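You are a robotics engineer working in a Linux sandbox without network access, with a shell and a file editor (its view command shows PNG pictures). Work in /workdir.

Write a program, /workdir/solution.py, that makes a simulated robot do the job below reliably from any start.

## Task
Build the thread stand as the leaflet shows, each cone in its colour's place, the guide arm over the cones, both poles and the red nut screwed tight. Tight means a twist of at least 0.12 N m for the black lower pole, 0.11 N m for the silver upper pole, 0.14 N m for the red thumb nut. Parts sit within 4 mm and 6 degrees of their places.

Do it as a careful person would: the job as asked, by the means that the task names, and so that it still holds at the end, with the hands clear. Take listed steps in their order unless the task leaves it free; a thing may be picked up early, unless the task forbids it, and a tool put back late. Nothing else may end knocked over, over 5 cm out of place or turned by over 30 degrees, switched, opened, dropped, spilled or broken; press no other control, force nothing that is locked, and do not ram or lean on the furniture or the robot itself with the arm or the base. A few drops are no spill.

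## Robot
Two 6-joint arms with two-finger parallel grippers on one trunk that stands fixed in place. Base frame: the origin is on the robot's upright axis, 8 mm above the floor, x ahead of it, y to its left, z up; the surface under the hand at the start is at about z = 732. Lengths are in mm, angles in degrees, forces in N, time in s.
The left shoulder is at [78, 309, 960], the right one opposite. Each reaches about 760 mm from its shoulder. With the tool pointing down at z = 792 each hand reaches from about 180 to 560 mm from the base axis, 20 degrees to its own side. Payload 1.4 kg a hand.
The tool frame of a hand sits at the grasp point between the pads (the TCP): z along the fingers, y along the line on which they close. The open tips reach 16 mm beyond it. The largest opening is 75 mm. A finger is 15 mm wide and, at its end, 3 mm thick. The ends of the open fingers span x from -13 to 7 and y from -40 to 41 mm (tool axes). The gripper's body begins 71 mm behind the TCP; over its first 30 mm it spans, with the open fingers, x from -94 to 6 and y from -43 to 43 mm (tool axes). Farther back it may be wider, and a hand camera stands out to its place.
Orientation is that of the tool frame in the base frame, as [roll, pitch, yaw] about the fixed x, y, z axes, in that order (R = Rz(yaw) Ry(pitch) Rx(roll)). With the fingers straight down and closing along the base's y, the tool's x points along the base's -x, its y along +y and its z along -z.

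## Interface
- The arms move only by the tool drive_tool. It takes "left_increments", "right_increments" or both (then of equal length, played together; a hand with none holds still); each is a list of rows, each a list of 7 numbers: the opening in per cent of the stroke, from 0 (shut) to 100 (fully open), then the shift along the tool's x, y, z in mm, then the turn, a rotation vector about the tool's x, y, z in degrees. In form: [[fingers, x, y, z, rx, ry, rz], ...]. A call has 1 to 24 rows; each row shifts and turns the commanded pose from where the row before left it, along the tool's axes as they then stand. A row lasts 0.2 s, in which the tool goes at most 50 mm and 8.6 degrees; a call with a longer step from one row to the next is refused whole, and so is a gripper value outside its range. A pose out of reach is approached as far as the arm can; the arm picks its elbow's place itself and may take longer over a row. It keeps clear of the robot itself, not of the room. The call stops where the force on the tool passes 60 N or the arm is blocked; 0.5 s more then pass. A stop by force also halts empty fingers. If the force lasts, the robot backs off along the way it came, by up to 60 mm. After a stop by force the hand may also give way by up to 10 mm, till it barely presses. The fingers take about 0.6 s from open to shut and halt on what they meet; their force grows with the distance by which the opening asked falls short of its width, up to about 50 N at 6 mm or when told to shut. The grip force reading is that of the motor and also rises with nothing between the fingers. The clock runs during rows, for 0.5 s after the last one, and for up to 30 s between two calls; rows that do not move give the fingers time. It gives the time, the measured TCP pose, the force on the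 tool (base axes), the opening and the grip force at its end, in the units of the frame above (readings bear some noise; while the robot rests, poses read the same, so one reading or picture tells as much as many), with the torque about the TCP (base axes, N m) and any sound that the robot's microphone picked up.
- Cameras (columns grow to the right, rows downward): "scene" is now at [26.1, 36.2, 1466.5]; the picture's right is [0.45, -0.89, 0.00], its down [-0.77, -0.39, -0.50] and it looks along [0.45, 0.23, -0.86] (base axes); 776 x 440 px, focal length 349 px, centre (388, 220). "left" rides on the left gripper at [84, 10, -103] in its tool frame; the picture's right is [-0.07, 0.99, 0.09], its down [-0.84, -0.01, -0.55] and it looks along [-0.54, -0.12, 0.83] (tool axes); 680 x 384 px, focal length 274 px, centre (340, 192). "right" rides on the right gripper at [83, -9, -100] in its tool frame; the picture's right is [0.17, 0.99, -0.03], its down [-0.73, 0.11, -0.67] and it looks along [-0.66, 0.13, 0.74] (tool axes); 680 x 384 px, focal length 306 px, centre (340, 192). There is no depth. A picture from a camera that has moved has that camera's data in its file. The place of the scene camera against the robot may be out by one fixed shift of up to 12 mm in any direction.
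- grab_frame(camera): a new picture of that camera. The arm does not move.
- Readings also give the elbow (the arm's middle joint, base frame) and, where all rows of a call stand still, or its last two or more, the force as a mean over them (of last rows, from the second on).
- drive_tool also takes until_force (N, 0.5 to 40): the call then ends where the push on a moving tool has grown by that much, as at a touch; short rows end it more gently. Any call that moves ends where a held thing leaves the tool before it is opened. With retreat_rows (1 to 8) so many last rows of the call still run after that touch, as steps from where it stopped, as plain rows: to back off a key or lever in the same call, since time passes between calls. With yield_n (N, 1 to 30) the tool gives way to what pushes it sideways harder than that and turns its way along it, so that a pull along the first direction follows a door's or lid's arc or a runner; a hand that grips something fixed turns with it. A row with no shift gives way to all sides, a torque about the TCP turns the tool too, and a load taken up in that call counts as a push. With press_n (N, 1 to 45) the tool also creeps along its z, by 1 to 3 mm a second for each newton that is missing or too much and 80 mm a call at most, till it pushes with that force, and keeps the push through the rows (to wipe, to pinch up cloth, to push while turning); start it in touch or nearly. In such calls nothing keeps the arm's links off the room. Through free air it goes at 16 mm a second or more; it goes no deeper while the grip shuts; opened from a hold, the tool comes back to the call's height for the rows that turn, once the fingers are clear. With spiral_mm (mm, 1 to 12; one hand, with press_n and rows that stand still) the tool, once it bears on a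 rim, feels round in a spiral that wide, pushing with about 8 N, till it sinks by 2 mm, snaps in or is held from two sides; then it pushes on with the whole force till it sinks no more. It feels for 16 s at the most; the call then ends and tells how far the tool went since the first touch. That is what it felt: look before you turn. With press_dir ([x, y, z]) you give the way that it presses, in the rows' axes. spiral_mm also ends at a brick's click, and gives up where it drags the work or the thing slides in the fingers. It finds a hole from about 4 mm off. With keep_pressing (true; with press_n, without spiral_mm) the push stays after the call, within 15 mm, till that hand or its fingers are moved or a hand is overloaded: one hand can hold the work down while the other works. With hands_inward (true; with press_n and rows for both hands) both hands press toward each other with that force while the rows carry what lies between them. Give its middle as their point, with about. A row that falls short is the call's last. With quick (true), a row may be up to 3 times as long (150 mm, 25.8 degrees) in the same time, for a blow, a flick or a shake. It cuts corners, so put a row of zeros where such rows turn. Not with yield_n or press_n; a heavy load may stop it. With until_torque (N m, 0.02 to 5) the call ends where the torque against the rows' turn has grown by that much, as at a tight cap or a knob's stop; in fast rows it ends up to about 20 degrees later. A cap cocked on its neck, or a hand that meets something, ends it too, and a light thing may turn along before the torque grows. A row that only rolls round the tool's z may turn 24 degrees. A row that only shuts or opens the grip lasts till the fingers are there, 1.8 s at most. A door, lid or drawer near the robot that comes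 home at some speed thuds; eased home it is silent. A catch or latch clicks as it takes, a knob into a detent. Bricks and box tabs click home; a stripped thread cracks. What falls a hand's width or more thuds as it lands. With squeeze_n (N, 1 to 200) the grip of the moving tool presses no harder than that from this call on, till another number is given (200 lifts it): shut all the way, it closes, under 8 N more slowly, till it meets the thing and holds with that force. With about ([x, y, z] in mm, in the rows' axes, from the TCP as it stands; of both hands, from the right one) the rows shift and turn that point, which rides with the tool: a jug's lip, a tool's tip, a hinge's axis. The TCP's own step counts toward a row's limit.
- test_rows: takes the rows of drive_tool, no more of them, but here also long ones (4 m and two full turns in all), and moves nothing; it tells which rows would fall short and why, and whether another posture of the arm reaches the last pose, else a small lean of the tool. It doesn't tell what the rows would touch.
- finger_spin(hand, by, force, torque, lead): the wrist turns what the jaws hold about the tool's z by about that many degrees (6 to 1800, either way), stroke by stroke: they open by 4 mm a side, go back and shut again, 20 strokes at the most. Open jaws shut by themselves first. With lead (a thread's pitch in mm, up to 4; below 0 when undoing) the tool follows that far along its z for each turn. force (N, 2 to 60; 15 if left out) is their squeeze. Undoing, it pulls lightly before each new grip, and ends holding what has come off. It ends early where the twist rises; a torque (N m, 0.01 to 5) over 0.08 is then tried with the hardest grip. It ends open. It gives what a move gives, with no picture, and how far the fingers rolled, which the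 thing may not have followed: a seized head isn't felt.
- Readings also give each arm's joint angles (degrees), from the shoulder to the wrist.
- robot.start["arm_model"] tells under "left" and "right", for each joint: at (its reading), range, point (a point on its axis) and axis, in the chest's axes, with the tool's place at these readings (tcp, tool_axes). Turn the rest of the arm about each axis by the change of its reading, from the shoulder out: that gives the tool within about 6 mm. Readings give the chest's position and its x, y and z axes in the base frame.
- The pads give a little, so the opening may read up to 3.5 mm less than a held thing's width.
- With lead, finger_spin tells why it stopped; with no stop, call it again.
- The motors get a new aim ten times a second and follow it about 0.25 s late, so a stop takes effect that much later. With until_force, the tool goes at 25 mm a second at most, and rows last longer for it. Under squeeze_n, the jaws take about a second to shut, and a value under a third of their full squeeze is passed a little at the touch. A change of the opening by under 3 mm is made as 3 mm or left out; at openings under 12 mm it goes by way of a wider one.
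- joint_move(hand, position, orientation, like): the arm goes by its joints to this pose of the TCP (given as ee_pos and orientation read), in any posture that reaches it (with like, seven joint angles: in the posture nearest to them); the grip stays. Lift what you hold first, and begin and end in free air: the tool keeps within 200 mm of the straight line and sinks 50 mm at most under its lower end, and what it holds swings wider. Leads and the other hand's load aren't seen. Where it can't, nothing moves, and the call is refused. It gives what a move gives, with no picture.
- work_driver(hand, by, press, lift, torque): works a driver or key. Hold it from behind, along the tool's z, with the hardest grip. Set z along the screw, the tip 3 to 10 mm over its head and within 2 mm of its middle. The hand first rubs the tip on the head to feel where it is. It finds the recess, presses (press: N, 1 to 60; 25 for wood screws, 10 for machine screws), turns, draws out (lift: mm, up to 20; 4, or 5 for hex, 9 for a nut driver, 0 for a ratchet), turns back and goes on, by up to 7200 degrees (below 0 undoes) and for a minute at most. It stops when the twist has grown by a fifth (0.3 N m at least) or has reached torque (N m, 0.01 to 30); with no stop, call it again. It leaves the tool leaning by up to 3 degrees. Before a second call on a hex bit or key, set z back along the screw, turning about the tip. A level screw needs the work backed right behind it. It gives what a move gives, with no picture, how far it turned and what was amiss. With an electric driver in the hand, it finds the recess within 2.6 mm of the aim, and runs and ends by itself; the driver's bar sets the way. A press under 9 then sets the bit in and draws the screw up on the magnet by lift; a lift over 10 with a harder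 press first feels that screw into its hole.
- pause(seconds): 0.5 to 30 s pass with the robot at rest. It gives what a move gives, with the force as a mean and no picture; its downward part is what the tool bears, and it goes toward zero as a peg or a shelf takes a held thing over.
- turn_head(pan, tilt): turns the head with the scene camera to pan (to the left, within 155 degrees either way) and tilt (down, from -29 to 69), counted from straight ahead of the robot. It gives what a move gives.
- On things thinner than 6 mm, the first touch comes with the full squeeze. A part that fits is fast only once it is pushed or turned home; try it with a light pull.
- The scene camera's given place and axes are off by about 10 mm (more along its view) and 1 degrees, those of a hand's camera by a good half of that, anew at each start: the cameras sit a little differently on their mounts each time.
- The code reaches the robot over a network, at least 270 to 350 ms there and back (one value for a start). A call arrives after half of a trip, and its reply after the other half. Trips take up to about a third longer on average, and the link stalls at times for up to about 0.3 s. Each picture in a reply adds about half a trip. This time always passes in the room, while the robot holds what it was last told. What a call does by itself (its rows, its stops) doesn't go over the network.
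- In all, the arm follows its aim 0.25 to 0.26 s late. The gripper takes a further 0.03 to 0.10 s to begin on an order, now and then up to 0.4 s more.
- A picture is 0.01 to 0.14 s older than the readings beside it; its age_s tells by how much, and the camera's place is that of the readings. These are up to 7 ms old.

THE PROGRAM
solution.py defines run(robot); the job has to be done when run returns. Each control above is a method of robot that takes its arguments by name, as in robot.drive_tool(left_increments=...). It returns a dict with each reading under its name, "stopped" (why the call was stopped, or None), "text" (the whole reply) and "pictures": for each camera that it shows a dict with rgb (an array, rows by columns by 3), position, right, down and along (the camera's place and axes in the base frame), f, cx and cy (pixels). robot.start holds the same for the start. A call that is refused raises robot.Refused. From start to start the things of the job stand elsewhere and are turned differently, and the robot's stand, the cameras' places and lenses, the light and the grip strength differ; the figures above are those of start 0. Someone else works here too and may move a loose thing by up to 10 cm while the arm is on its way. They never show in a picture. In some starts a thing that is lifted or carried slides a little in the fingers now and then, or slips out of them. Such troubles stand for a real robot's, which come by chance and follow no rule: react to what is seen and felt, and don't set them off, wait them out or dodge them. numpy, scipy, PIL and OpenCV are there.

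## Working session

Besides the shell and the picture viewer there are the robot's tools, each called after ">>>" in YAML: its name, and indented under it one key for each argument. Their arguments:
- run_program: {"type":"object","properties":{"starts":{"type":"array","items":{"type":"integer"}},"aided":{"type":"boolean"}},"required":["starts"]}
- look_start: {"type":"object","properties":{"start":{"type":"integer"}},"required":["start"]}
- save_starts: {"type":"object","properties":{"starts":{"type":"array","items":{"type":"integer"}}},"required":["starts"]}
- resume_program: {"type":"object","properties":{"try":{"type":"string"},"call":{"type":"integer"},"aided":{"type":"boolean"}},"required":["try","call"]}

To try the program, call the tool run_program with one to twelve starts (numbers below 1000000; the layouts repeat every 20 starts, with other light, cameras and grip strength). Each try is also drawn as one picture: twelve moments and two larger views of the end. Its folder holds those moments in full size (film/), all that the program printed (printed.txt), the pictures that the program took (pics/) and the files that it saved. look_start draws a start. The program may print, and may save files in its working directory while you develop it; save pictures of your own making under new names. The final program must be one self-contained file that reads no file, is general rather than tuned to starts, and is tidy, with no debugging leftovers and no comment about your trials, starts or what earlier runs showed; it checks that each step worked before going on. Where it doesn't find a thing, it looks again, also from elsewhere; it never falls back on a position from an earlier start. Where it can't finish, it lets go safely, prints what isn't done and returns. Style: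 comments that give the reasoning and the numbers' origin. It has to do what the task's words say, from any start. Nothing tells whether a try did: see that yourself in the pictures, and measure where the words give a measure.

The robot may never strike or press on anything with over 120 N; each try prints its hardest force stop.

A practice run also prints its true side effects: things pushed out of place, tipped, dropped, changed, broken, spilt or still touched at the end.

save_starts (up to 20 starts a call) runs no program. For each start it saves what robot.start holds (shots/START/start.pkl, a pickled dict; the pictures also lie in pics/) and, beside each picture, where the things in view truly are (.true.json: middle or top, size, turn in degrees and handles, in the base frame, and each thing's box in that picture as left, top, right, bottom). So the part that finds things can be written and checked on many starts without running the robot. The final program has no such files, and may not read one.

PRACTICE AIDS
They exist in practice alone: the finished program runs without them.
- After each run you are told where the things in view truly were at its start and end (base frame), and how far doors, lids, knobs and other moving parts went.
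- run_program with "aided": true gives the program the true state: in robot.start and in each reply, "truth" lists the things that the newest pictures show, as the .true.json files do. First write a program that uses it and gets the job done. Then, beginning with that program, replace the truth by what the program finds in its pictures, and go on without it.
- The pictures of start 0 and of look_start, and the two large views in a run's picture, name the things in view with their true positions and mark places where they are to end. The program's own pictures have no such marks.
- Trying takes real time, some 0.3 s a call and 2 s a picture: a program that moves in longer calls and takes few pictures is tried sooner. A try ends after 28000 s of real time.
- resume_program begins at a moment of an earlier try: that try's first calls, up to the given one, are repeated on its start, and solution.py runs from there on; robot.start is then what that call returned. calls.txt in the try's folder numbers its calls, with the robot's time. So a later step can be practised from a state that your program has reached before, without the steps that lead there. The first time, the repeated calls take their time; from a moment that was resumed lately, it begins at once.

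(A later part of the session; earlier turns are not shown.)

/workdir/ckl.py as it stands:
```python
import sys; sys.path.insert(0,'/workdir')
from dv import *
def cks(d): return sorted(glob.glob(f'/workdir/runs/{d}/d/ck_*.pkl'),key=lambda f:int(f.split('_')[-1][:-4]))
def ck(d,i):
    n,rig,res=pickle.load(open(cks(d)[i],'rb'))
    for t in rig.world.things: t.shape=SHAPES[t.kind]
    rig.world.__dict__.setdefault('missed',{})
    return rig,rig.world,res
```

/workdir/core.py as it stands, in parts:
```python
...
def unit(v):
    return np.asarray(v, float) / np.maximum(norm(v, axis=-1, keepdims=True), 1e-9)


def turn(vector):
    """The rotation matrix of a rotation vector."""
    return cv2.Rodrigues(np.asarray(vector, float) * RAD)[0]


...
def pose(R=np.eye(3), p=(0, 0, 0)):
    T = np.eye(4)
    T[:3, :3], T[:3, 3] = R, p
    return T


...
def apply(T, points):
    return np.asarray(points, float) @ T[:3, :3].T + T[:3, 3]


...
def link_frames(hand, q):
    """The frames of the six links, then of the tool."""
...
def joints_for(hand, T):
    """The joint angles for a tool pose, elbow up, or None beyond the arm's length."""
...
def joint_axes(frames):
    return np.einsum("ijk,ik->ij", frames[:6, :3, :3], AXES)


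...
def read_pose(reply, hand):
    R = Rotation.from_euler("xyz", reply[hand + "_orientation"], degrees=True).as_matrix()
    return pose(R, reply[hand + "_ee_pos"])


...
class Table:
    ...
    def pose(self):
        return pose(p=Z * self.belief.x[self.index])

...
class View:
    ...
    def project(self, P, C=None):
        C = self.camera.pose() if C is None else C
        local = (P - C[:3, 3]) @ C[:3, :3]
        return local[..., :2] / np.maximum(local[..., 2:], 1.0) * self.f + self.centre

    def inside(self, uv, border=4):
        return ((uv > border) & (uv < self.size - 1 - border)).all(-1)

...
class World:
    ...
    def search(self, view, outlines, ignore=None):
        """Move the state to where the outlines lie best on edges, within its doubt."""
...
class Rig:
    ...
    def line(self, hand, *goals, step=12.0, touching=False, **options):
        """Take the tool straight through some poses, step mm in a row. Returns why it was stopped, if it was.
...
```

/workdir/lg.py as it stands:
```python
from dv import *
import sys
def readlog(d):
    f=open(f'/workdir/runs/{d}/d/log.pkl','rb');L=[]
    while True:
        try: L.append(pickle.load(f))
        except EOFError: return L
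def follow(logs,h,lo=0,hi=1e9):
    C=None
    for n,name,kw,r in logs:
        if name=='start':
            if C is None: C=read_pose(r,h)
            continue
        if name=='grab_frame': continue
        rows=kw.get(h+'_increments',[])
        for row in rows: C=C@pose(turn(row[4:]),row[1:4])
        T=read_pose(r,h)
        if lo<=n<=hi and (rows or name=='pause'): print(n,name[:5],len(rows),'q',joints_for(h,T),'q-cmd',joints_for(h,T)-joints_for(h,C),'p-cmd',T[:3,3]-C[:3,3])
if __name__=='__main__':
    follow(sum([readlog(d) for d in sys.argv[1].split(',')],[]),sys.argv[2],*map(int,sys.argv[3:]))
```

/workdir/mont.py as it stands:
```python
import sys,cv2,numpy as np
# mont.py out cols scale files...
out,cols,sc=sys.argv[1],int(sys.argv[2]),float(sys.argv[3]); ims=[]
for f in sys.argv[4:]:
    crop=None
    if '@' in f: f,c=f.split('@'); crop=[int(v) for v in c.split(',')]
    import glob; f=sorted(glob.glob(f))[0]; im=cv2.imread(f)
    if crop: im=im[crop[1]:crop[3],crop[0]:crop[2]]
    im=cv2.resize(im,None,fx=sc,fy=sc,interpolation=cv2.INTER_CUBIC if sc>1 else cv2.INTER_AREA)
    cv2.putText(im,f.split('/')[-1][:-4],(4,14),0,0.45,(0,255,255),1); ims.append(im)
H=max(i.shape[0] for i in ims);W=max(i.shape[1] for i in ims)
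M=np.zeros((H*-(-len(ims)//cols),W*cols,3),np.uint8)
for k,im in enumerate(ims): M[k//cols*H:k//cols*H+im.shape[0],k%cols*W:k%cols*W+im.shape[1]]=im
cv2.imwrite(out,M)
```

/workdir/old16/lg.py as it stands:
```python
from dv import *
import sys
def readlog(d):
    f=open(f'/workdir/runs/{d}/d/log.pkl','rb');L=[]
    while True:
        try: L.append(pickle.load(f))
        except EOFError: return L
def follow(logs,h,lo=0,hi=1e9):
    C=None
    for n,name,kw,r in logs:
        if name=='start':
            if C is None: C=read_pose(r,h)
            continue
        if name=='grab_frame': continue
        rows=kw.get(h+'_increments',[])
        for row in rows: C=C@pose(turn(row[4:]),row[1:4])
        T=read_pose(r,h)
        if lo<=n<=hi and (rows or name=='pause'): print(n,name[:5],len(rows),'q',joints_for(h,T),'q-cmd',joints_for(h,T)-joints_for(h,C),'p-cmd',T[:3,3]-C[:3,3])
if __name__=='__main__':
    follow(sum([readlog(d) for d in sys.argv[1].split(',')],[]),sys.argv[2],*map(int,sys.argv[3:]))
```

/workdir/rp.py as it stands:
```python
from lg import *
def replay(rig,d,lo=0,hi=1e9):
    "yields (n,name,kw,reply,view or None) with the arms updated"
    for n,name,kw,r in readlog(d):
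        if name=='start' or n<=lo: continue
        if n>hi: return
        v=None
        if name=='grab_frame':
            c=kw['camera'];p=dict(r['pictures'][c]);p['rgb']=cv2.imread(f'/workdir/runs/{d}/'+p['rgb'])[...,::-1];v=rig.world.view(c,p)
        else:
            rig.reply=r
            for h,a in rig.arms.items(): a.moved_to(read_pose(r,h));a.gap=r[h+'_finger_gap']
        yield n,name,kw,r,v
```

```bash
cd /workdir; cat > p.py <<'E'
from ckl import *
from rp import *
xs,ys,zs=np.arange(-10,125,1.5),np.arange(-45,46,3),np.arange(-165,-70,1.5)
G=np.stack(np.meshgrid(xs,ys,zs,indexing='ij'),-1).reshape(-1,3)
bright={h:np.zeros(len(G)) for h in HANDS};cnt={h:0 for h in HANDS}
for d in ('017_start113','017_start110','017_start112','017_start111','017_start118','017_start115','017_start117','016_start103','016_start105','016_start106','016_start107'):
    rig,w,res=ck(d,-1);last={}
    for n,name,kw,r,v in replay(rig,d,0,1150):
        if v is None: continue
        for o in HANDS:
            if o==kw['camera']: continue
            C=w.cameras[o].pose();E=v.camera.pose();p=apply(inv(E),C[:3,3]);uv=v.project(C[:3,3])
            e=unit(apply(inv(C),E[:3,3]))
            if p[2]>50 and norm(p)<750 and v.inside(uv,25) and e@last.get(o,e*0)<0.99:
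                last[o]=e;U0=v.project(apply(w.arms[o].pose(),G));U=np.clip(np.round(U0).astype(int),0,v.size-1);g=v.rgb.mean(2)
                bright[o]+=(g[U[:,1],U[:,0]]>0.62*np.percentile(g,75))&v.inside(U0,0);cnt[o]+=1
print(cnt);ims=[]
for h in HANDS:
    B=bright[h].reshape(len(xs),len(ys),len(zs))
    a=cv2.resize(np.clip(B.min(1).T*25,0,255).astype(np.uint8),None,fx=6,fy=6,interpolation=0);b=cv2.resize(np.clip(B.min(2).T*25,0,255).astype(np.uint8),None,fx=6,fy=12,interpolation=0)
    a,b=[cv2.cvtColor(i,8) for i in (a,b)]
    for x in range(0,125,20):
        for i in (a,b): cv2.line(i,((x+10)*4+3,0),((x+10)*4+3,999),(0,0,255));cv2.putText(i,str(x),((x+10)*4+5,12),0,.4,(0,0,255))
    for z in range(-160,-70,20): cv2.line(a,(0,(z+165)*4+3),(999,(z+165)*4+3),(0,0,255));cv2.putText(a,str(z),(0,(z+165)*4),0,.4,(0,0,255))
    for y in range(-40,41,20): cv2.line(b,(0,(y+45)*4+6),(999,(y+45)*4+6),(0,0,255));cv2.putText(b,str(y),(0,(y+45)*4),0,.4,(0,0,255))
    ims.append(np.vstack([a,b]))
cv2.imwrite('/tmp/m.jpg',np.hstack(ims))
E
python3 p.py
```

```text
{'left': 333, 'right': 115}
```

View /tmp/m.jpg

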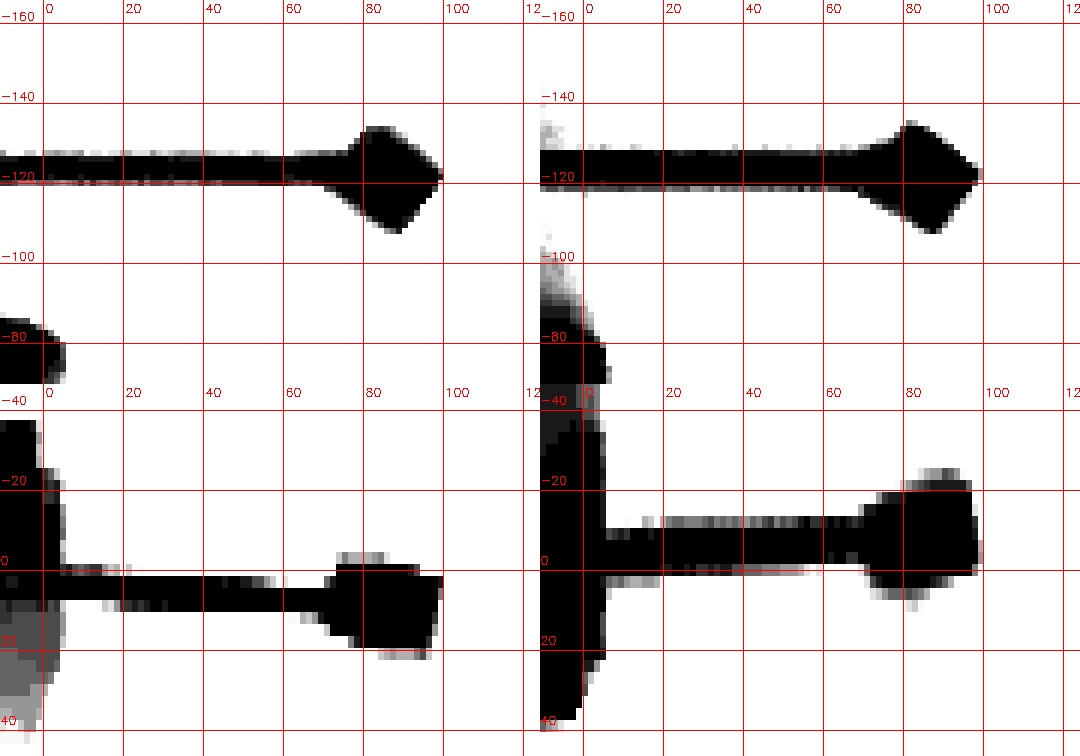

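```bash
cd /workdir; cat > sm.py <<'E'
"""one line per step: attempts, troubles"""
import sys,re,glob
for d in sys.argv[1:]:
  for f in sorted(glob.glob(f'/workdir/runs/{d}*/d/out.txt')):
    out=[];h=s=p=k=0;ex=[]
    for l in open(f):
        h+=' hover' in l;s+=' stir' in l;p+=' pulled' in l;k+=' stroke ' in l
        if '!!' in l: ex.append('!'+l.split()[0]+l.split(':')[-1].rstrip())
        if ' final' in l: ex.append('F'+re.sub(r'\s+',' ',l[l.index('['):l.index(']')+1]).replace('0.','.'))
        if ' skew' in l: ex.append('sk%.1f'%float(l.split()[-1]))
        if 'Error' in l or 'Trouble:' in l or 'NoWay:' in l: ex.append(l.strip()[:80])
        if '== done' in l:
            w=l.split();name=w[3]+(w[5][:3] if len(w)>5 and w[4][:2]!='t=' and w[5][:2]!='t=' else '')
            if h>1 or p or ex: out.append(f"{name}@{w[0]}:"+(f'h{h}' if h>1 else '')+(f'p{p}' if p else '')+(f'k{k}' if k else '')+' '.join(ex))
            h=s=p=k=0;ex=[]
    print(f.split('/')[3],' | '.join(out))
E
python3 sm.py 017_start11[0-3578]; cat yaws.py
```

```text
017_start110 2low@175:k10F[.25 .2 .21 .17 .2 .2 .24 .3 ] | 4spi@255:h2 | 16upp@739:k12F[.24 .15 .18 .06 .17 .17 .25 .32] | 20gui@992:sk-1.8 sk1.1 | 21nut@1040:k4F[.19 .05 .17 .33 .37] | 25nut@1185:F[.19 .11 .08 .09 .31 .28]
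017_start111 2low@183:k9F[.24 .2 .28 .14 .25 .23 .19 .13] | 3spi@229:h2 | 5spi@331:h3 | 8dis@457:!422 the held thing left the tool; the commanded pose is now the measured one | 10cen@541:h2 | 16upp@786:k9F[.02 .15 .1 .18 .04 .21 .25 .13] | 20gui@1012:sk2.0 sk-2.3 sk0.7 | 21nut@1097:k7F[.06 .1 .27 .23 .23 .11 .13 .14] F[ .2 -.14 .2 .1 .35 .38] | 25nut@1259:k1F[.02 .28 .34 .23 .19 .09 .03 .24] F[.1 .28 .46]
017_start112 2low@165:k9F[.11 .39 .37] | 14tea@719:h8!666 the teal cone doesn't find its seat | 15upp@774:h2p1 | 16upp@861:k9F[.27 .34 .22 .26 .43 .28] | 17gui@910:h2 | 20gui@1113:sk-0.6 sk1.1 | 21nut@1171:k5F[.19 .31 .22 .13 .04 .23 .32 .34] | 22eye@1252:h4 | 25nut@1368:F[.23 .31 .35]
017_start113 2low@200:k12F[.07 .17 .26 .06 .04 .19 .23 .17] F[.25 .33 .31] | 5spi@319:h2 | 16upp@781:k11F[.16 .17 .08 .17 .23 .09 .1 .13] F[.21 .12 .19 .21 .22 .2 .2 .2 ] | 20gui@1069:sk1.0 | 21nut@1136:k5F[.1 .03 .29 .22 .25 .19 .05 .03] F[.14 .09 .24 .35 .4 ] | end@1184:!1166 no hand can bring a eyelet to its seat !1171 no hand can bring a eyelet to its seat !1173 no hand can bring a eyelet to its seat !1175 no hand can bring a eyelet to its seat !1177 no hand can bring a eyelet to its seat !1179 no hand can bring a eyelet to its seat !1181 no hand can bring a eyelet to its seat core.Trouble: no hand can bring a eyelet to its seat
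017_start115 2low@188:k11F[.41 .27 .4 .5 ] | 15upp@661:h2!617 the upper pole sits beside its seat | 16upp@757:k10F[.44 .48] | end@775:!758 no hand can bring a guide arm to its seat !762 no hand can bring a guide arm to its seat !764 no hand can bring a guide arm to its seat !766 no hand can bring a guide arm to its seat !768 no hand can bring a guide arm to its seat !770 no hand can bring a guide arm to its seat !772 no hand can bring a guide arm to its seat core.Trouble: no hand can bring a guide arm to its seat
017_start117 2low@294:k6F[-.02 .03 -. -.02 -.01 -.03 .03 . ] F[-.01 -.02 . -.02 -.05 -.04 -.03 -. ] F[-.05 . -.02 -.03 . -.02 .01 -. ] F[-.06 -.04 -. -.06 -.06 -.04 .01 . ] F[-.03 -.02 -.03 -.05 -.03 .02 -.03 .01] F[-.09 -.04 -.05 -.05 -.03 -.04 -.03 .01] F[-.06 -.08 -.07 -.06 -.05 -. .03 -. ] F[-.07 -.05 . -.01 -.04 -.05 -.06 -. ] F[-.07 -.12 -.07 -.05 -.02 -.03 -.02 .03] F[-.04 -.07 -.09 -.09 -.06 . .01 .05] F[.06 .1 .14 .11 .24 .23 .25 .25] | 3spi@337:h2 | end@604:!586 no hand can bring a centre to its seat !591 no hand can bring a centre to its seat !593 no hand can bring a centre to its seat !595 no hand can bring a centre to its seat !597 no hand can bring a centre to its seat !599 no hand can bring a centre to its seat !601 no hand can bring a centre to its seat core.Trouble: no hand can bring a centre to its seat
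017_start118 1low@119:h3p2 | 2low@208:k9F[.06 .4 .22 .29 .2 .42 .18 .2 ] | 10cen@501:h2 | 16upp@752:k9F[.03 .28 .09 .23 .22 .28 .31 .29] | 20gui@966:sk1.1 | 21nut@1015:k4F[.05 .13 .34 .46] | 23eye@1152:h6 | 25nut@1203:F[.27 .18 .14 .4 .34]
import sys;sys.path[:0]=['/workdir']
from lg import *
d,lo,hi=sys.argv[1],int(sys.argv[2]),int(sys.argv[3]);last=None
for n,name,kw,r in readlog(d):
    T={NAME.get(t['name']):t for t in r.get('truth',[])}
    if lo<=n<=hi and name=='drive_tool':
        x=[T[k].get('yaw') if k in T else None for k in ('foot','lower pole','upper pole','guide arm','nut')];h=list(kw)[0].split('_')[0];R=np.array(kw[h+'_increments'])
        if x!=last or len(sys.argv)>4: print(n,x,h[0],'turn %.0f'%(read_pose(r,h)[2,:3]@R[:,4:].sum(0)),r[h+'_force'],r[h+'_ft_torque'][2],r[h+'_finger_gap']);last=x
```

```bash
cd /workdir; p(){ awk -v a=$2 -v b=$3 '$1>=a&&$1<=b' runs/017_start$1/d/out.txt | sed -E 's/ +/ /g' | cut -c1-130; }; p 117 60 190; echo; p 112 585 640; echo; p 112 1195 1252; echo; p 118 1075 1152; echo;  p 115 595 661
```

```text
83 hover [-0.2 0.11 2.13] m 0.91 F [-2.3, 0.8, -0.3] 16.2
84 lower 6 [ 0.54 -0.08 -4.75] m 0.91 F [-0.9, -0.1, 1.1] 16.2
85 lower 11 [ 0.19 -0.06 -8.22] m 0.91 F [0.2, 0.5, 4.1] 16.2
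88 rest [ 0.01 -0.09 -7.43] m 0.96 F [-5.9, 1.0, 0.0] 16.2
92 left [-0.13 -0.41 -7.18] m 1.00 F [4.7, -0.7, -0.4] 34.2
92 == done 1 fit_part lower pole t=148 real 128 cpu 9
92 strokes (Hold(hand='left', height=65, bite=11, pitch=60, side=None), np.float64(49.801734341713896), np.float64(-70.19826565828
104 stroke 0 -0.05 4.4 0.9518072289156626 None
112 stroke 1 0.12 3.9 0.6626506024096386 None
116 refit lower pole 3.9 mm 0.1 deg 0.13>0.95
120 stroke 2 0.11 -0.2 0.9523809523809523 None
127 stroke 3 0.18 -0.2 0.2191780821917808 None
136 stroke 4 0.10 -0.1 0.9605263157894737 None
139 refit lower pole 1.4 mm 0.7 deg 0.14>0.97
142 stroke 5 0.05 -0.2 0.9736842105263158 None
157 final [-0.02 0.03 -0. -0.02 -0.01 -0.03 0.03 0. ] -0.5033445750891072 0.08
160 refit lower pole 1.3 mm 0.6 deg 0.17>0.96
173 final [-0.01 -0.02 0. -0.02 -0.05 -0.04 -0.03 -0. ] -0.26326650512186767 0.08
186 final [-0.05 0. -0.02 -0.03 0. -0.02 0.01 -0. ] -0.09892795692446121 0.08
189 refit lower pole 1.5 mm 1.3 deg 0.17>0.98

591 hover [-0.31 0.18 2.35] m 0.28 F [2.1, 0.3, 0.1] 42.6
592 lower 6 [-0.84 0.57 -5.7 ] m 0.28 F [1.1, -1.3, 0.3] 42.6
593 lower 75 [ 2.04 1.89 -71.23] m 0.28 F [0.2, 0.5, 4.0] 42.6
594 lower 90 [ 26.32 0.07 -72.7 ] m 0.28 F [-4.1, 0.4, 17.7] 42.6
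596 rest [ 31.02 -0.63 -68.76] m 0.17 F [-3.3, -0.4, 6.2] 42.6
606 hover [-0.13 -0.67 2.99] m 0.23 F [1.1, -0.1, -0.9] 42.6
607 lower 6 [-2.67 -0.73 -8.2 ] m 0.23 F [2.6, 0.2, 1.3] 42.6
608 lower 75 [ 4.06 3.05 -71.83] m 0.23 F [0.3, 0.0, 3.6] 42.6
609 lower 90 [ 20.52 1.08 -73.51] m 0.23 F [-3.9, 1.7, 15.9] 42.6
611 rest [ 23.99 1.78 -69.92] m 0.37 F [1.9, -1.0, 6.3] 42.6
618 hover [0.91 0.46 2.88] m 0.32 F [-5.1, 2.1, -3.0] 42.6
619 lower 6 [-0.18 0.21 -5.26] m 0.32 F [0.2, 0.6, 0.2] 42.6
620 lower 75 [ 2.33 1.95 -71.66] m 0.32 F [-1.1, -0.5, 3.6] 42.6
621 lower 90 [ 23.72 0.92 -73.81] m 0.32 F [-7.2, 0.9, 19.0] 42.6
623 rest [ 26.79 -0.69 -69.63] m 0.31 F [-5.2, 0.6, 4.4] 42.6
631 hover [-0.76 -0.62 3.38] m 0.37 F [-1.5, 0.5, -0.1] 42.6
632 lower 6 [-0.47 1.19 -5.43] m 0.37 F [0.5, -0.5, 0.6] 42.6
633 lower 75 [ 2.65 2.87 -71.94] m 0.37 F [0.2, -0.7, 2.3] 42.6
634 lower 90 [ 26.29 1.47 -73.23] m 0.37 F [-3.0, 0.6, 15.7] 42.6
636 rest [ 31.22 1.14 -69.39] m 0.24 F [-4.7, 1.3, 6.8] 42.6

1202 hover [-0.03 0.03 2.26] m 0.76 F [1.7, -0.7, 0.1] 13.6
1203 lower 6 [ 0.93 -0.05 -4.72] m 0.76 F [0.3, -0.7, 0.5] 13.6
1206 rest [ 1.62 -0.28 -2.19] m 0.94 F [-4.5, 2.1, -3.0] 13.6
1214 hover [-0.11 -0.34 2.61] m 0.76 F [-1.6, 0.8, -1.2] 13.6
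1215 lower 6 [ 1.92 -1.7 -5.18] m 0.76 F [4.0, -3.1, 5.7] 13.6
1218 rest [ 2.85 -0.25 -5.02] m 0.00 F [3.5, -3.0, 5.3] 13.6
1231 hover [ 1.1 -0.75 4.55] m 0.70 F [-3.7, 1.2, -1.7] 13.6
1232 lower 6 [ 2.41 -0.55 -5.27] m 0.70 F [3.6, -2.2, 5.3] 13.6
1235 rest [ 3.54 -0.44 -5.12] m 0.00 F [4.2, -2.4, 5.8] 13.6
1244 hover [0.91 0.73 2.37] m 0.73 F [5.3, -3.3, 1.6] 13.6
1245 lower 6 [ 2.07 1.03 -5.06] m 0.73 F [4.1, -1.8, 4.2] 13.6
1247 refit guide arm 0.6 mm 1.0 deg 0.52>0.97
1248 rest [ 1.29 0.54 -3.75] m 0.72 F [-4.8, 2.5, -2.4] 13.6
1252 left [ 0.08 -0.16 -4.46] m 0.65 F [0.9, 0.2, -2.4] 31.6
1252 == done 22 fit_part eyelet t=2190 real 4062 cpu 120

1075 stir 6 [ 9.15 2.01 -0.63] m 0.62 F [4.9, 1.3, 4.8] 12.5
1078 rest [11.06 2.65 -0.14] m 0.88 F [-5.3, -3.0, -3.4] 12.5
1087 hover [-0.07 0.25 2.5 ] m 0.59 F [-1.2, -2.2, -1.8] 12.5
1088 lower 6 [ 6.36 0.66 -0.78] m 0.59 F [3.3, 1.6, 5.6] 12.5
1089 stir 6 [ 7.52 0.93 -0.54] m 0.59 F [-2.0, -0.9, 0.6] 12.5
1092 rest [ 8.45 1.08 -0.15] m 0.94 F [1.9, 0.4, 0.9] 12.5
1100 hover [ 0. -0.44 2.77] m 0.59 F [4.4, 2.7, 1.7] 12.5
1101 lower 6 [ 7.12 -0.24 -0.99] m 0.59 F [3.6, 1.9, 7.0] 12.5
1102 stir 6 [ 7.27 1.01 -0.76] m 0.59 F [3.6, 1.1, 6.8] 12.5
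1105 rest [8.47 1.43 1.26] m 1.00 F [-5.0, -3.2, -3.0] 12.5
1115 hover [0.12 0.64 2.45] m 0.59 F [-2.7, -1.4, -1.4] 12.5
1116 lower 6 [ 6.93 0.79 -0.79] m 0.59 F [1.3, 0.8, 6.1] 12.5
1117 stir 6 [ 8.53 1.2 -0.93] m 0.59 F [-4.2, -2.1, -0.5] 12.5
1120 rest [10.17 2.03 -0.17] m 1.00 F [-4.0, -2.7, -1.9] 12.5
1129 hover [-1.08 0.37 3.54] m 0.59 F [-2.0, -0.9, -1.6] 12.5
1130 lower 6 [ 6.9 -0.2 -0.97] m 0.59 F [2.0, 1.2, 7.0] 12.5
1131 stir 6 [ 6.03 -0.38 -1. ] m 0.59 F [-3.5, -1.8, 0.4] 12.5
1134 rest [ 8.35 -0.68 -0.02] m 1.00 F [3.5, 2.8, 2.9] 12.5
1144 hover [ 1.17 -0.24 2.79] m 0.59 F [4.0, 1.6, 2.1] 12.5
1145 lower 6 [ 1.08 -0.8 -4.71] m 0.59 F [4.1, 0.6, 4.0] 12.5
1147 refit eyelet 1.5 mm 5.1 deg 0.64>0.94
1148 rest [ 0.72 -1.59 -4.7 ] m 1.00 F [-2.0, -1.3, -1.2] 12.5
1152 left [ 0.94 -1.53 -4.5 ] m 0.75 F [2.0, 0.5, -0.9] 31.4
1152 == done 23 fit_part eyelet t=2069 real 3407 cpu 171

608 hover [-0.04 0.19 2.51] m 0.95 F [1.7, 1.4, 1.1] 14.9
609 lower 6 [ 0.07 -0.4 -7.36] m 0.95 F [5.8, 3.2, 3.1] 14.9
610 lower 10 [ 0.87 -0.18 -8.04] m 0.95 F [2.9, 3.2, 4.4] 14.9
613 rest [ 0.11 -0.26 -7.46] m 0.97 F [4.6, 3.3, 3.7] 14.9
617 left [ 0.19 3.52 -6.55] m 1.00 F [7.8, 5.9, 1.0] 33.0
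617 !! Trying again: the upper pole sits beside its seat
622 upper pole [657.17 87.61 900.49] 11 Hold(hand='left', height=70, bite=11, pitch=57, side=None) True
642 refit upper pole 3.2 mm 1.7 deg 0.51>0.95
652 hover [ 1.19 -0.05 4.55] m 0.96 F [-7.1, 2.6, -3.4] 14.9
653 lower 6 [-0.46 0.5 -5.83] m 0.96 F [8.3, -2.7, 2.6] 14.9
654 lower 10 [-0.48 0.98 -6.73] m 0.96 F [7.5, -2.6, 4.7] 14.9
657 rest [ 0.13 0.11 -7.54] m 0.98 F [1.0, -1.1, -0.8] 14.9
661 left [ 0.46 0.6 -6.13] m 0.94 F [5.9, -3.0, 1.2] 33.0
661 == done 15 fit_part upper pole t=1113 real 1228 cpu 67
661 strokes (Hold(hand='left', height=70, bite=11, pitch=72, side=None), np.float64(30.2997533467368), np.float64(-69.700246653263
```

```bash
cd /workdir; cat > p.py <<'E'
from lg import *
for d in ('017_start110','017_start112','017_start118','017_start111'):
  L=readlog(d)
  for h in HANDS:
    C=read_pose(L[0][3],h);D=[];Tq=[];prev=None
    for n,name,kw,r in L[1:]:
        if name!='drive_tool': continue
        rows=kw.get(h+'_increments',[])
        for row in rows: C=C@pose(turn(row[4:]),row[1:4])
        T=read_pose(r,h);q=joints_for(h,T)
        if r['stopped']: C=T;prev=None;continue
        qc=joints_for(h,C)
        if not rows or qc is None: continue
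        F=link_frames(h,q);ax=joint_axes(F);tau=(ax*(np.cross((T[:3,3]-F[:6,:3,3])/1000,r[h+'_force'])+r[h+'_ft_torque'])).sum(1)
        if prev is not None and abs(q-prev[2]).max()<3: D.append(q-qc-prev[0]);Tq.append(tau-prev[1])
        prev=q-qc,tau,q
    D,Tq=np.array(D),np.array(Tq);print(d[-3:],h[0],len(D),'deg/Nm',(D*Tq).sum(0)/(Tq*Tq).sum(0),'r',np.array([np.corrcoef(D[:,i],Tq[:,i])[0,1] for i in range(6)]),'fric',np.percentile(abs(Tq),90,axis=0)/2)
E
python3 p.py; ls runs/017_start112/d/o05[6-9]* runs/017_start118/d/o10[6-9]* | xargs -n1 basename | tr '\n' ' '
```

```text
110 l 506 deg/Nm [-0.    0.06 -0.04  0.02 -0.05  0.14] r [-0.01  0.35 -0.19  0.09 -0.06  0.13] fric [0.85 0.89 1.52 1.14 0.21 0.2 ]
110 r 9 deg/Nm [ 0.08  0.02 -0.11  0.17 -0.13 -0.58] r [ 0.23  0.29 -0.61  0.39 -0.02 -0.36] fric [0.19 0.77 1.36 0.96 0.05 0.05]
112 l 599 deg/Nm [-0.01  0.04 -0.01  0.04 -0.02  0.24] r [-0.09  0.22 -0.05  0.09 -0.03  0.18] fric [0.66 0.92 1.64 1.13 0.2  0.15]
112 r 44 deg/Nm [-0.    0.03 -0.06  0.01 -0.03  0.17] r [-0.03  0.14 -0.21  0.04 -0.03  0.15] fric [0.47 0.86 1.48 1.3  0.13 0.07]
118 l 308 deg/Nm [ 0.    0.03 -0.01  0.   -0.03  0.28] r [ 0.04  0.18 -0.06  0.02 -0.04  0.24] fric [1.01 0.9  1.44 1.06 0.31 0.2 ]
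118 r 229 deg/Nm [-0.03  0.05 -0.01  0.04  0.1   0.8 ] r [-0.1   0.22 -0.04  0.1   0.07  0.25] fric [0.32 1.02 1.54 1.04 0.11 0.05]
111 l 466 deg/Nm [-0.01  0.06 -0.07  0.11  0.05 -0.25] r [-0.08  0.07 -0.08  0.18  0.05 -0.16] fric [0.87 0.86 1.47 1.09 0.21 0.19]
111 r 85 deg/Nm [-0.03  0.03 -0.    0.02  0.05  0.3 ] r [-0.17  0.19 -0.01  0.05  0.06  0.19] fric [0.31 1.02 1.57 1.1  0.12 0.09]
o0560.jpg o0562.jpg o0564.jpg o0571.jpg o0573.jpg o0579.jpg o0581.jpg o0583.jpg o0596.jpg o0598.jpg o1060.jpg o1069.jpg o1070.jpg o1072.jpg o1077.jpg o1078.jpg o1080.jpg o1081.jpg o1083.jpg o1091.jpg o1092.jpg o1094.jpg o1095.jpg o1097.jpg 
```

```bash
cd /workdir; cat > p.py <<'E'
from lg import *
for d,h,ns in (('017_start112','left',(594,609,621,634)),('017_start118','right',(1088,1101,1116,1130)),('017_start118','left',(1088,1101,1116,1130))):
    L={x[0]:x for x in readlog(d)}
    for n in ns:
        rows=L[n][2].get(h+'_increments')
        if not rows: continue
        C=read_pose(L[n-1][3],h)
        for row in rows: C=C@pose(turn(row[4:]),row[1:4])
        T=read_pose(L[n][3],h);q=joints_for(h,T);F=link_frames(h,q);ax=joint_axes(F);a=(ax*np.cross((T[:3,3]-F[:6,:3,3])/1000,Z)).sum(1)
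        print(n,q.round(),'dq',q-joints_for(h,C),'lever',a,(q-joints_for(h,C))[1:4]/a[1:4])
E
python3 p.py; python3 mont.py /tmp/m.jpg 2 0.6 runs/017_start112/d/o0562.jpg runs/017_start112/d/o0579.jpg runs/017_start112/d/o0596.jpg runs/017_start118/d/o1080.jpg runs/017_start118/d/o1081.jpg runs/017_start118/d/o1083.jpg
```

```text
594 [-12.  21. 114.   2.   2.  -2.] dq [ 0.02 -0.89 -0.1  -4.86  0.16 -0.17] lever [ 0.   -0.44 -0.35 -0.13  0.    0.  ] [ 2.    0.3  36.94]
609 [-12.  21. 113.   4.   3.  -2.] dq [-0.18 -1.06 -0.38 -3.19  0.64 -0.09] lever [ 0.   -0.44 -0.34 -0.13  0.01  0.  ] [ 2.42  1.11 25.12]
621 [-12.  22. 113.   3.   3.  -2.] dq [-0.02 -0.77 -0.42 -3.95  0.29  0.06] lever [ 0.   -0.44 -0.34 -0.13  0.    0.  ] [ 1.75  1.22 30.63]
634 [-12.  21. 114.   2.   3.  -2.] dq [ 0.05 -0.84 -0.03 -4.96  0.36  0.06] lever [ 0.   -0.44 -0.35 -0.13  0.    0.  ] [ 1.9   0.1  37.77]
1088 [29. 14. 86. 46. -4.  7.] dq [-0.11  0.12 -0.82 -0.76  0.09  0.14] lever [ 0.   -0.41 -0.35 -0.1  -0.01  0.  ] [-0.28  2.33  7.69]
1101 [29. 13. 86. 46. -4.  7.] dq [-0.06 -0.22 -0.12 -1.61 -0.15  0.1 ] lever [ 0.   -0.41 -0.35 -0.1  -0.01  0.  ] [ 0.52  0.35 15.92]
1116 [29. 14. 85. 47. -4.  7.] dq [-0.1   0.12 -0.82 -0.77 -0.06  0.07] lever [ 0.   -0.41 -0.35 -0.1  -0.01  0.  ] [-0.3   2.34  7.72]
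1130 [29. 13. 86. 46. -4.  7.] dq [-0.13 -0.04 -0.35 -1.53 -0.13  0.14] lever [ 0.   -0.41 -0.35 -0.1  -0.01  0.  ] [ 0.09  1.   15.1 ]
```

View /tmp/m.jpg

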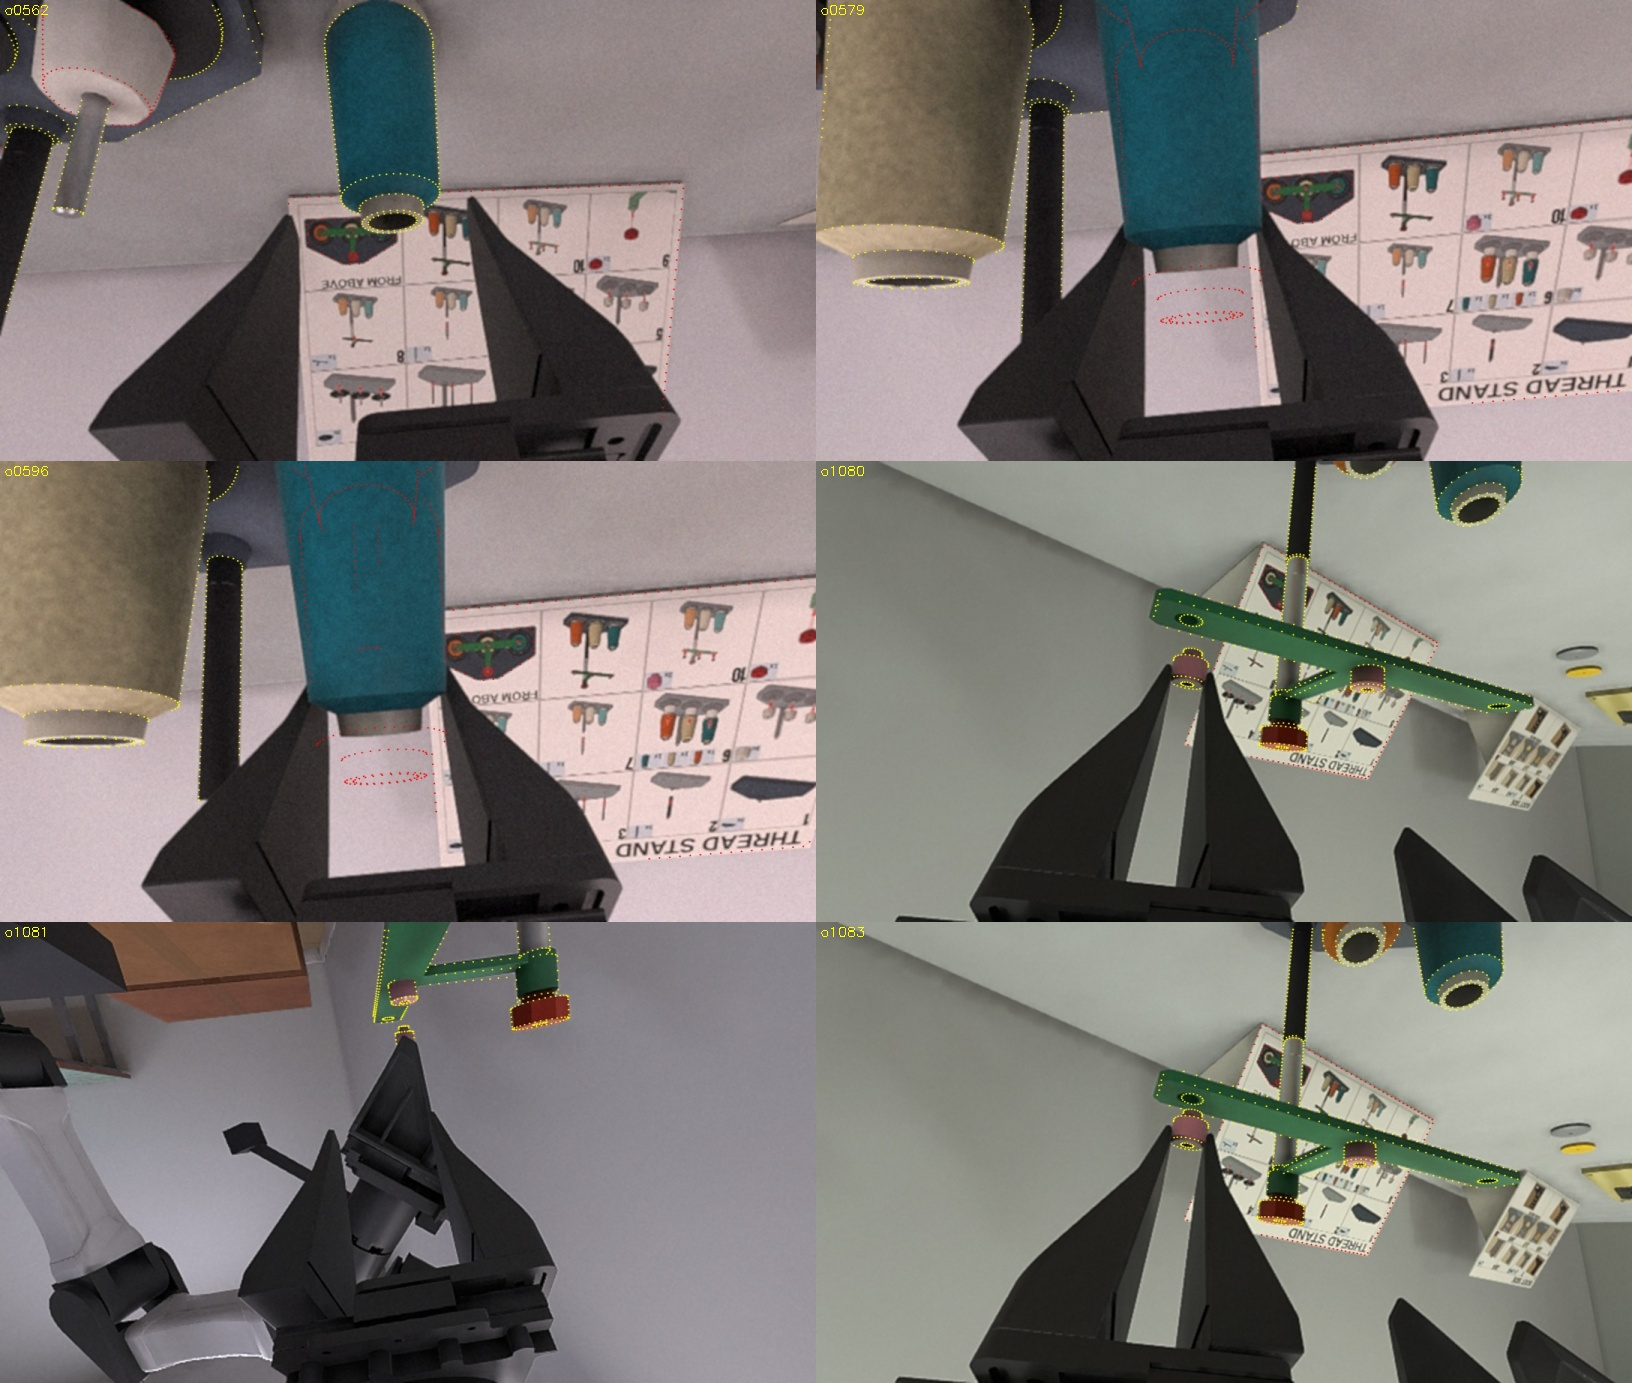

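```bash
cd /workdir; cat > st.py <<'E'
import re,glob,sys,numpy as np
np.set_printoptions(precision=1,suppress=True)
R={}
for f in sum([glob.glob(f'runs/{a}*/d/out.txt') for a in sys.argv[1:]],[]):
    at=[]
    for l in open(f):
        m=re.search(r'(hover|lower|stir|rest) ?\d* \[([^\]]*)\]',l)
        if m:
            v=np.array(m[2].split(),float)
            if m[1]=='hover': at.append({})
            at[-1].setdefault(m[1],v)
        if '== done' in l and at:
            k=l.split('fit_part')[-1].split('t=')[0].split()[-1] if 'fit_part' in l else 'x'
            for i,a in enumerate(at): R.setdefault(k,[]).append((a,i==len(at)-1))
            at=[]
for k,A in R.items():
    A=[x for x in A if 'lower' in x[0]]
    clean=[a for a,ok in A if a['lower'][2]<-3.8]
    print(k,len(A),'clean',len(clean),'drift',np.mean([a['lower']-a['hover'] for a in clean],0) if clean else '',np.std([a['lower']-a['hover'] for a in clean],0) if clean else '')
    if k not in ('cone','x'): print('   blocked:',*[f"{a['hover'][:2]}>{a['lower']}{'+' if ok else '-'}" for a,ok in A if a['lower'][2]>=-3.8][:16])
E
python3 st.py 016 017 | sed -E 's/ +/ /g; s/\[ /[/g'
```

```text
pole 32 clean 22 drift [-0. 0.1 -8.5] [0.8 0.7 1.5]
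 blocked: [0.3 -0.3]>[1.1 0.7 -1.1]- [0.1 0.2]>[-1.7 0.6 -1.3]- [0.2 0.2]>[3. -0.1 -0.3]- [-0.2 -0. ]>[0.8 0.2 -1.4]- [0.4 -0.3]>[1. 0.7 -2. ]- [-0.3 0.3]>[0.1 0.2 -3.1]+ [-0.8 -0.9]>[1.3 -1.1 -1.2]- [0.3 -0.3]>[1.1 0.4 -2.2]- [-0.9 -0.2]>[-0.1 0.1 -2.1]+ [-0.4 -0.3]>[2.3 -1. -0.8]-
spindle 87 clean 31 drift [1.2 0.1 -8.2] [6.5 1. 3.5]
 blocked: [0.4 0.2]>[0.2 0.3 -1.1]- [0.1 0.6]>[0.6 0.5 -3.4]- [-0.2 0.4]>[-0. -0.4 -2.1]- [0.2 -0.8]>[1.4 -0.6 -2.5]- [1.1 0.4]>[1.2 1.2 -1.9]- [-0.7 0. ]>[-0.2 -0.2 -1.9]- [-0.2 0.3]>[1.8 0. -2.3]- [0.2 -0.5]>[0.9 -1. -1.4]- [0.5 -0.1]>[-1.3 0.5 -1.1]- [-0.2 0.3]>[0.1 -0.6 -1.9]- [0.5 -0.8]>[1.2 0.8 -1.6]- [0.7 0.2]>[0. -0.4 -1.1]- [-0.8 0.7]>[0.1 1.1 -1.8]- [1.3 -0.5]>[1.8 -1. -0.2]- [-0.4 1.5]>[-0. 0.4 -2.6]- [0.4 -0. ]>[2.8 -0.3 -1.7]-
dish 47 clean 35 drift [-0.3 0.1 -8.7] [1. 0.7 1.2]
 blocked: [-0. 0.1]>[5.9 -0.2 0.1]- [0.4 0.1]>[9. -2.1 0.4]- [-0.4 0.4]>[8.3 -0.8 0.9]- [0.1 0.1]>[7.3 -2.2 0.6]- [-0.7 0. ]>[7. -3.5 0.2]- [0.1 -0.6]>[7.9 -2.8 -0.2]- [0.7 1. ]>[1.7 0.7 -1.6]- [-0.1 -0.4]>[-1.6 -0.1 -3.8]- [1. -0.7]>[3.9 -2.3 -0.4]- [-0.2 0.3]>[6.2 -2.2 0.2]- [0.7 -0.3]>[3.7 -1.2 -0.1]- [0.5 0.1]>[-0.6 -0.6 -3.6]+
centre 39 clean 35 drift [-0.5 -0. -8.5] [1. 0.8 1.5]
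 blocked: [-0.2 -0.1]>[0.4 0.2 -3.6]- [-0.5 0.1]>[0.7 0.2 -3.3]- [0. 0.3]>[3.8 2.9 0.4]- [0.2 -0.2]>[2.6 -2.1 -0.1]-
cone 46 clean 36 drift [-0.7 -0.3 -8.9] [1. 0.8 1.3]
arm 12 clean 9 drift [-0.7 0.4 -11.1] [1. 0.7 2.3]
 blocked: [0.2 0.2]>[1.6 -0.6 -0.9]- [0.1 0.3]>[-0.1 -0. -2.7]- [-0.3 -0.4]>[1.6 -1. -0.4]-
nut 20 clean 0 drift 
 blocked: [-0. 0.3]>[0.9 0.4 -1.9]+ [0.1 0.3]>[1. 0. -1.9]- [-0.4 -0.1]>[1.6 0. -1.9]- [-0.4 -0.5]>[0.7 -1.5 -0.9]- [0.2 0.8]>[1.3 0.9 -1.9]+ [-0.2 0.3]>[0.8 -0.1 -1. ]- [-0.6 0.1]>[1.2 -0.5 -1.7]- [0.3 -0.1]>[0.6 -0.9 -1.9]- [0.1 0.6]>[0.6 0.7 -2.1]- [0.1 0.1]>[0.3 -0.3 -0.9]- [0.7 -0.8]>[0.7 -0.4 -1.8]- [-0.3 0.9]>[0.5 1.8 -1.9]- [-0.2 0.4]>[0.5 -1.1 -1.4]- [-0.2 0.1]>[0.7 -0. -1.1]- [0.4 -0.4]>[0.6 -0. -2.1]+ [-0.1 0.1]>[1.4 -0.1 -3.7]+
eyelet 33 clean 24 drift [0.8 -0. -7.8] [0.9 0.6 0.8]
 blocked: [-0.1 0. ]>[2.8 0.9 -3.7]- [-0.1 0.3]>[0.6 -0.4 -3. ]- [-0.3 -0.3]>[-0.3 -0.3 -3.1]+ [0.3 -0.4]>[4.5 2.2 -0.5]- [0.1 0.3]>[9.2 0.7 -1.4]- [-0.1 0.2]>[6.4 0.7 -0.8]- [0. -0.4]>[7.1 -0.2 -1. ]- [0.1 0.6]>[6.9 0.8 -0.8]- [-1.1 0.4]>[6.9 -0.2 -1. ]-
x 7 clean 0 drift 
```

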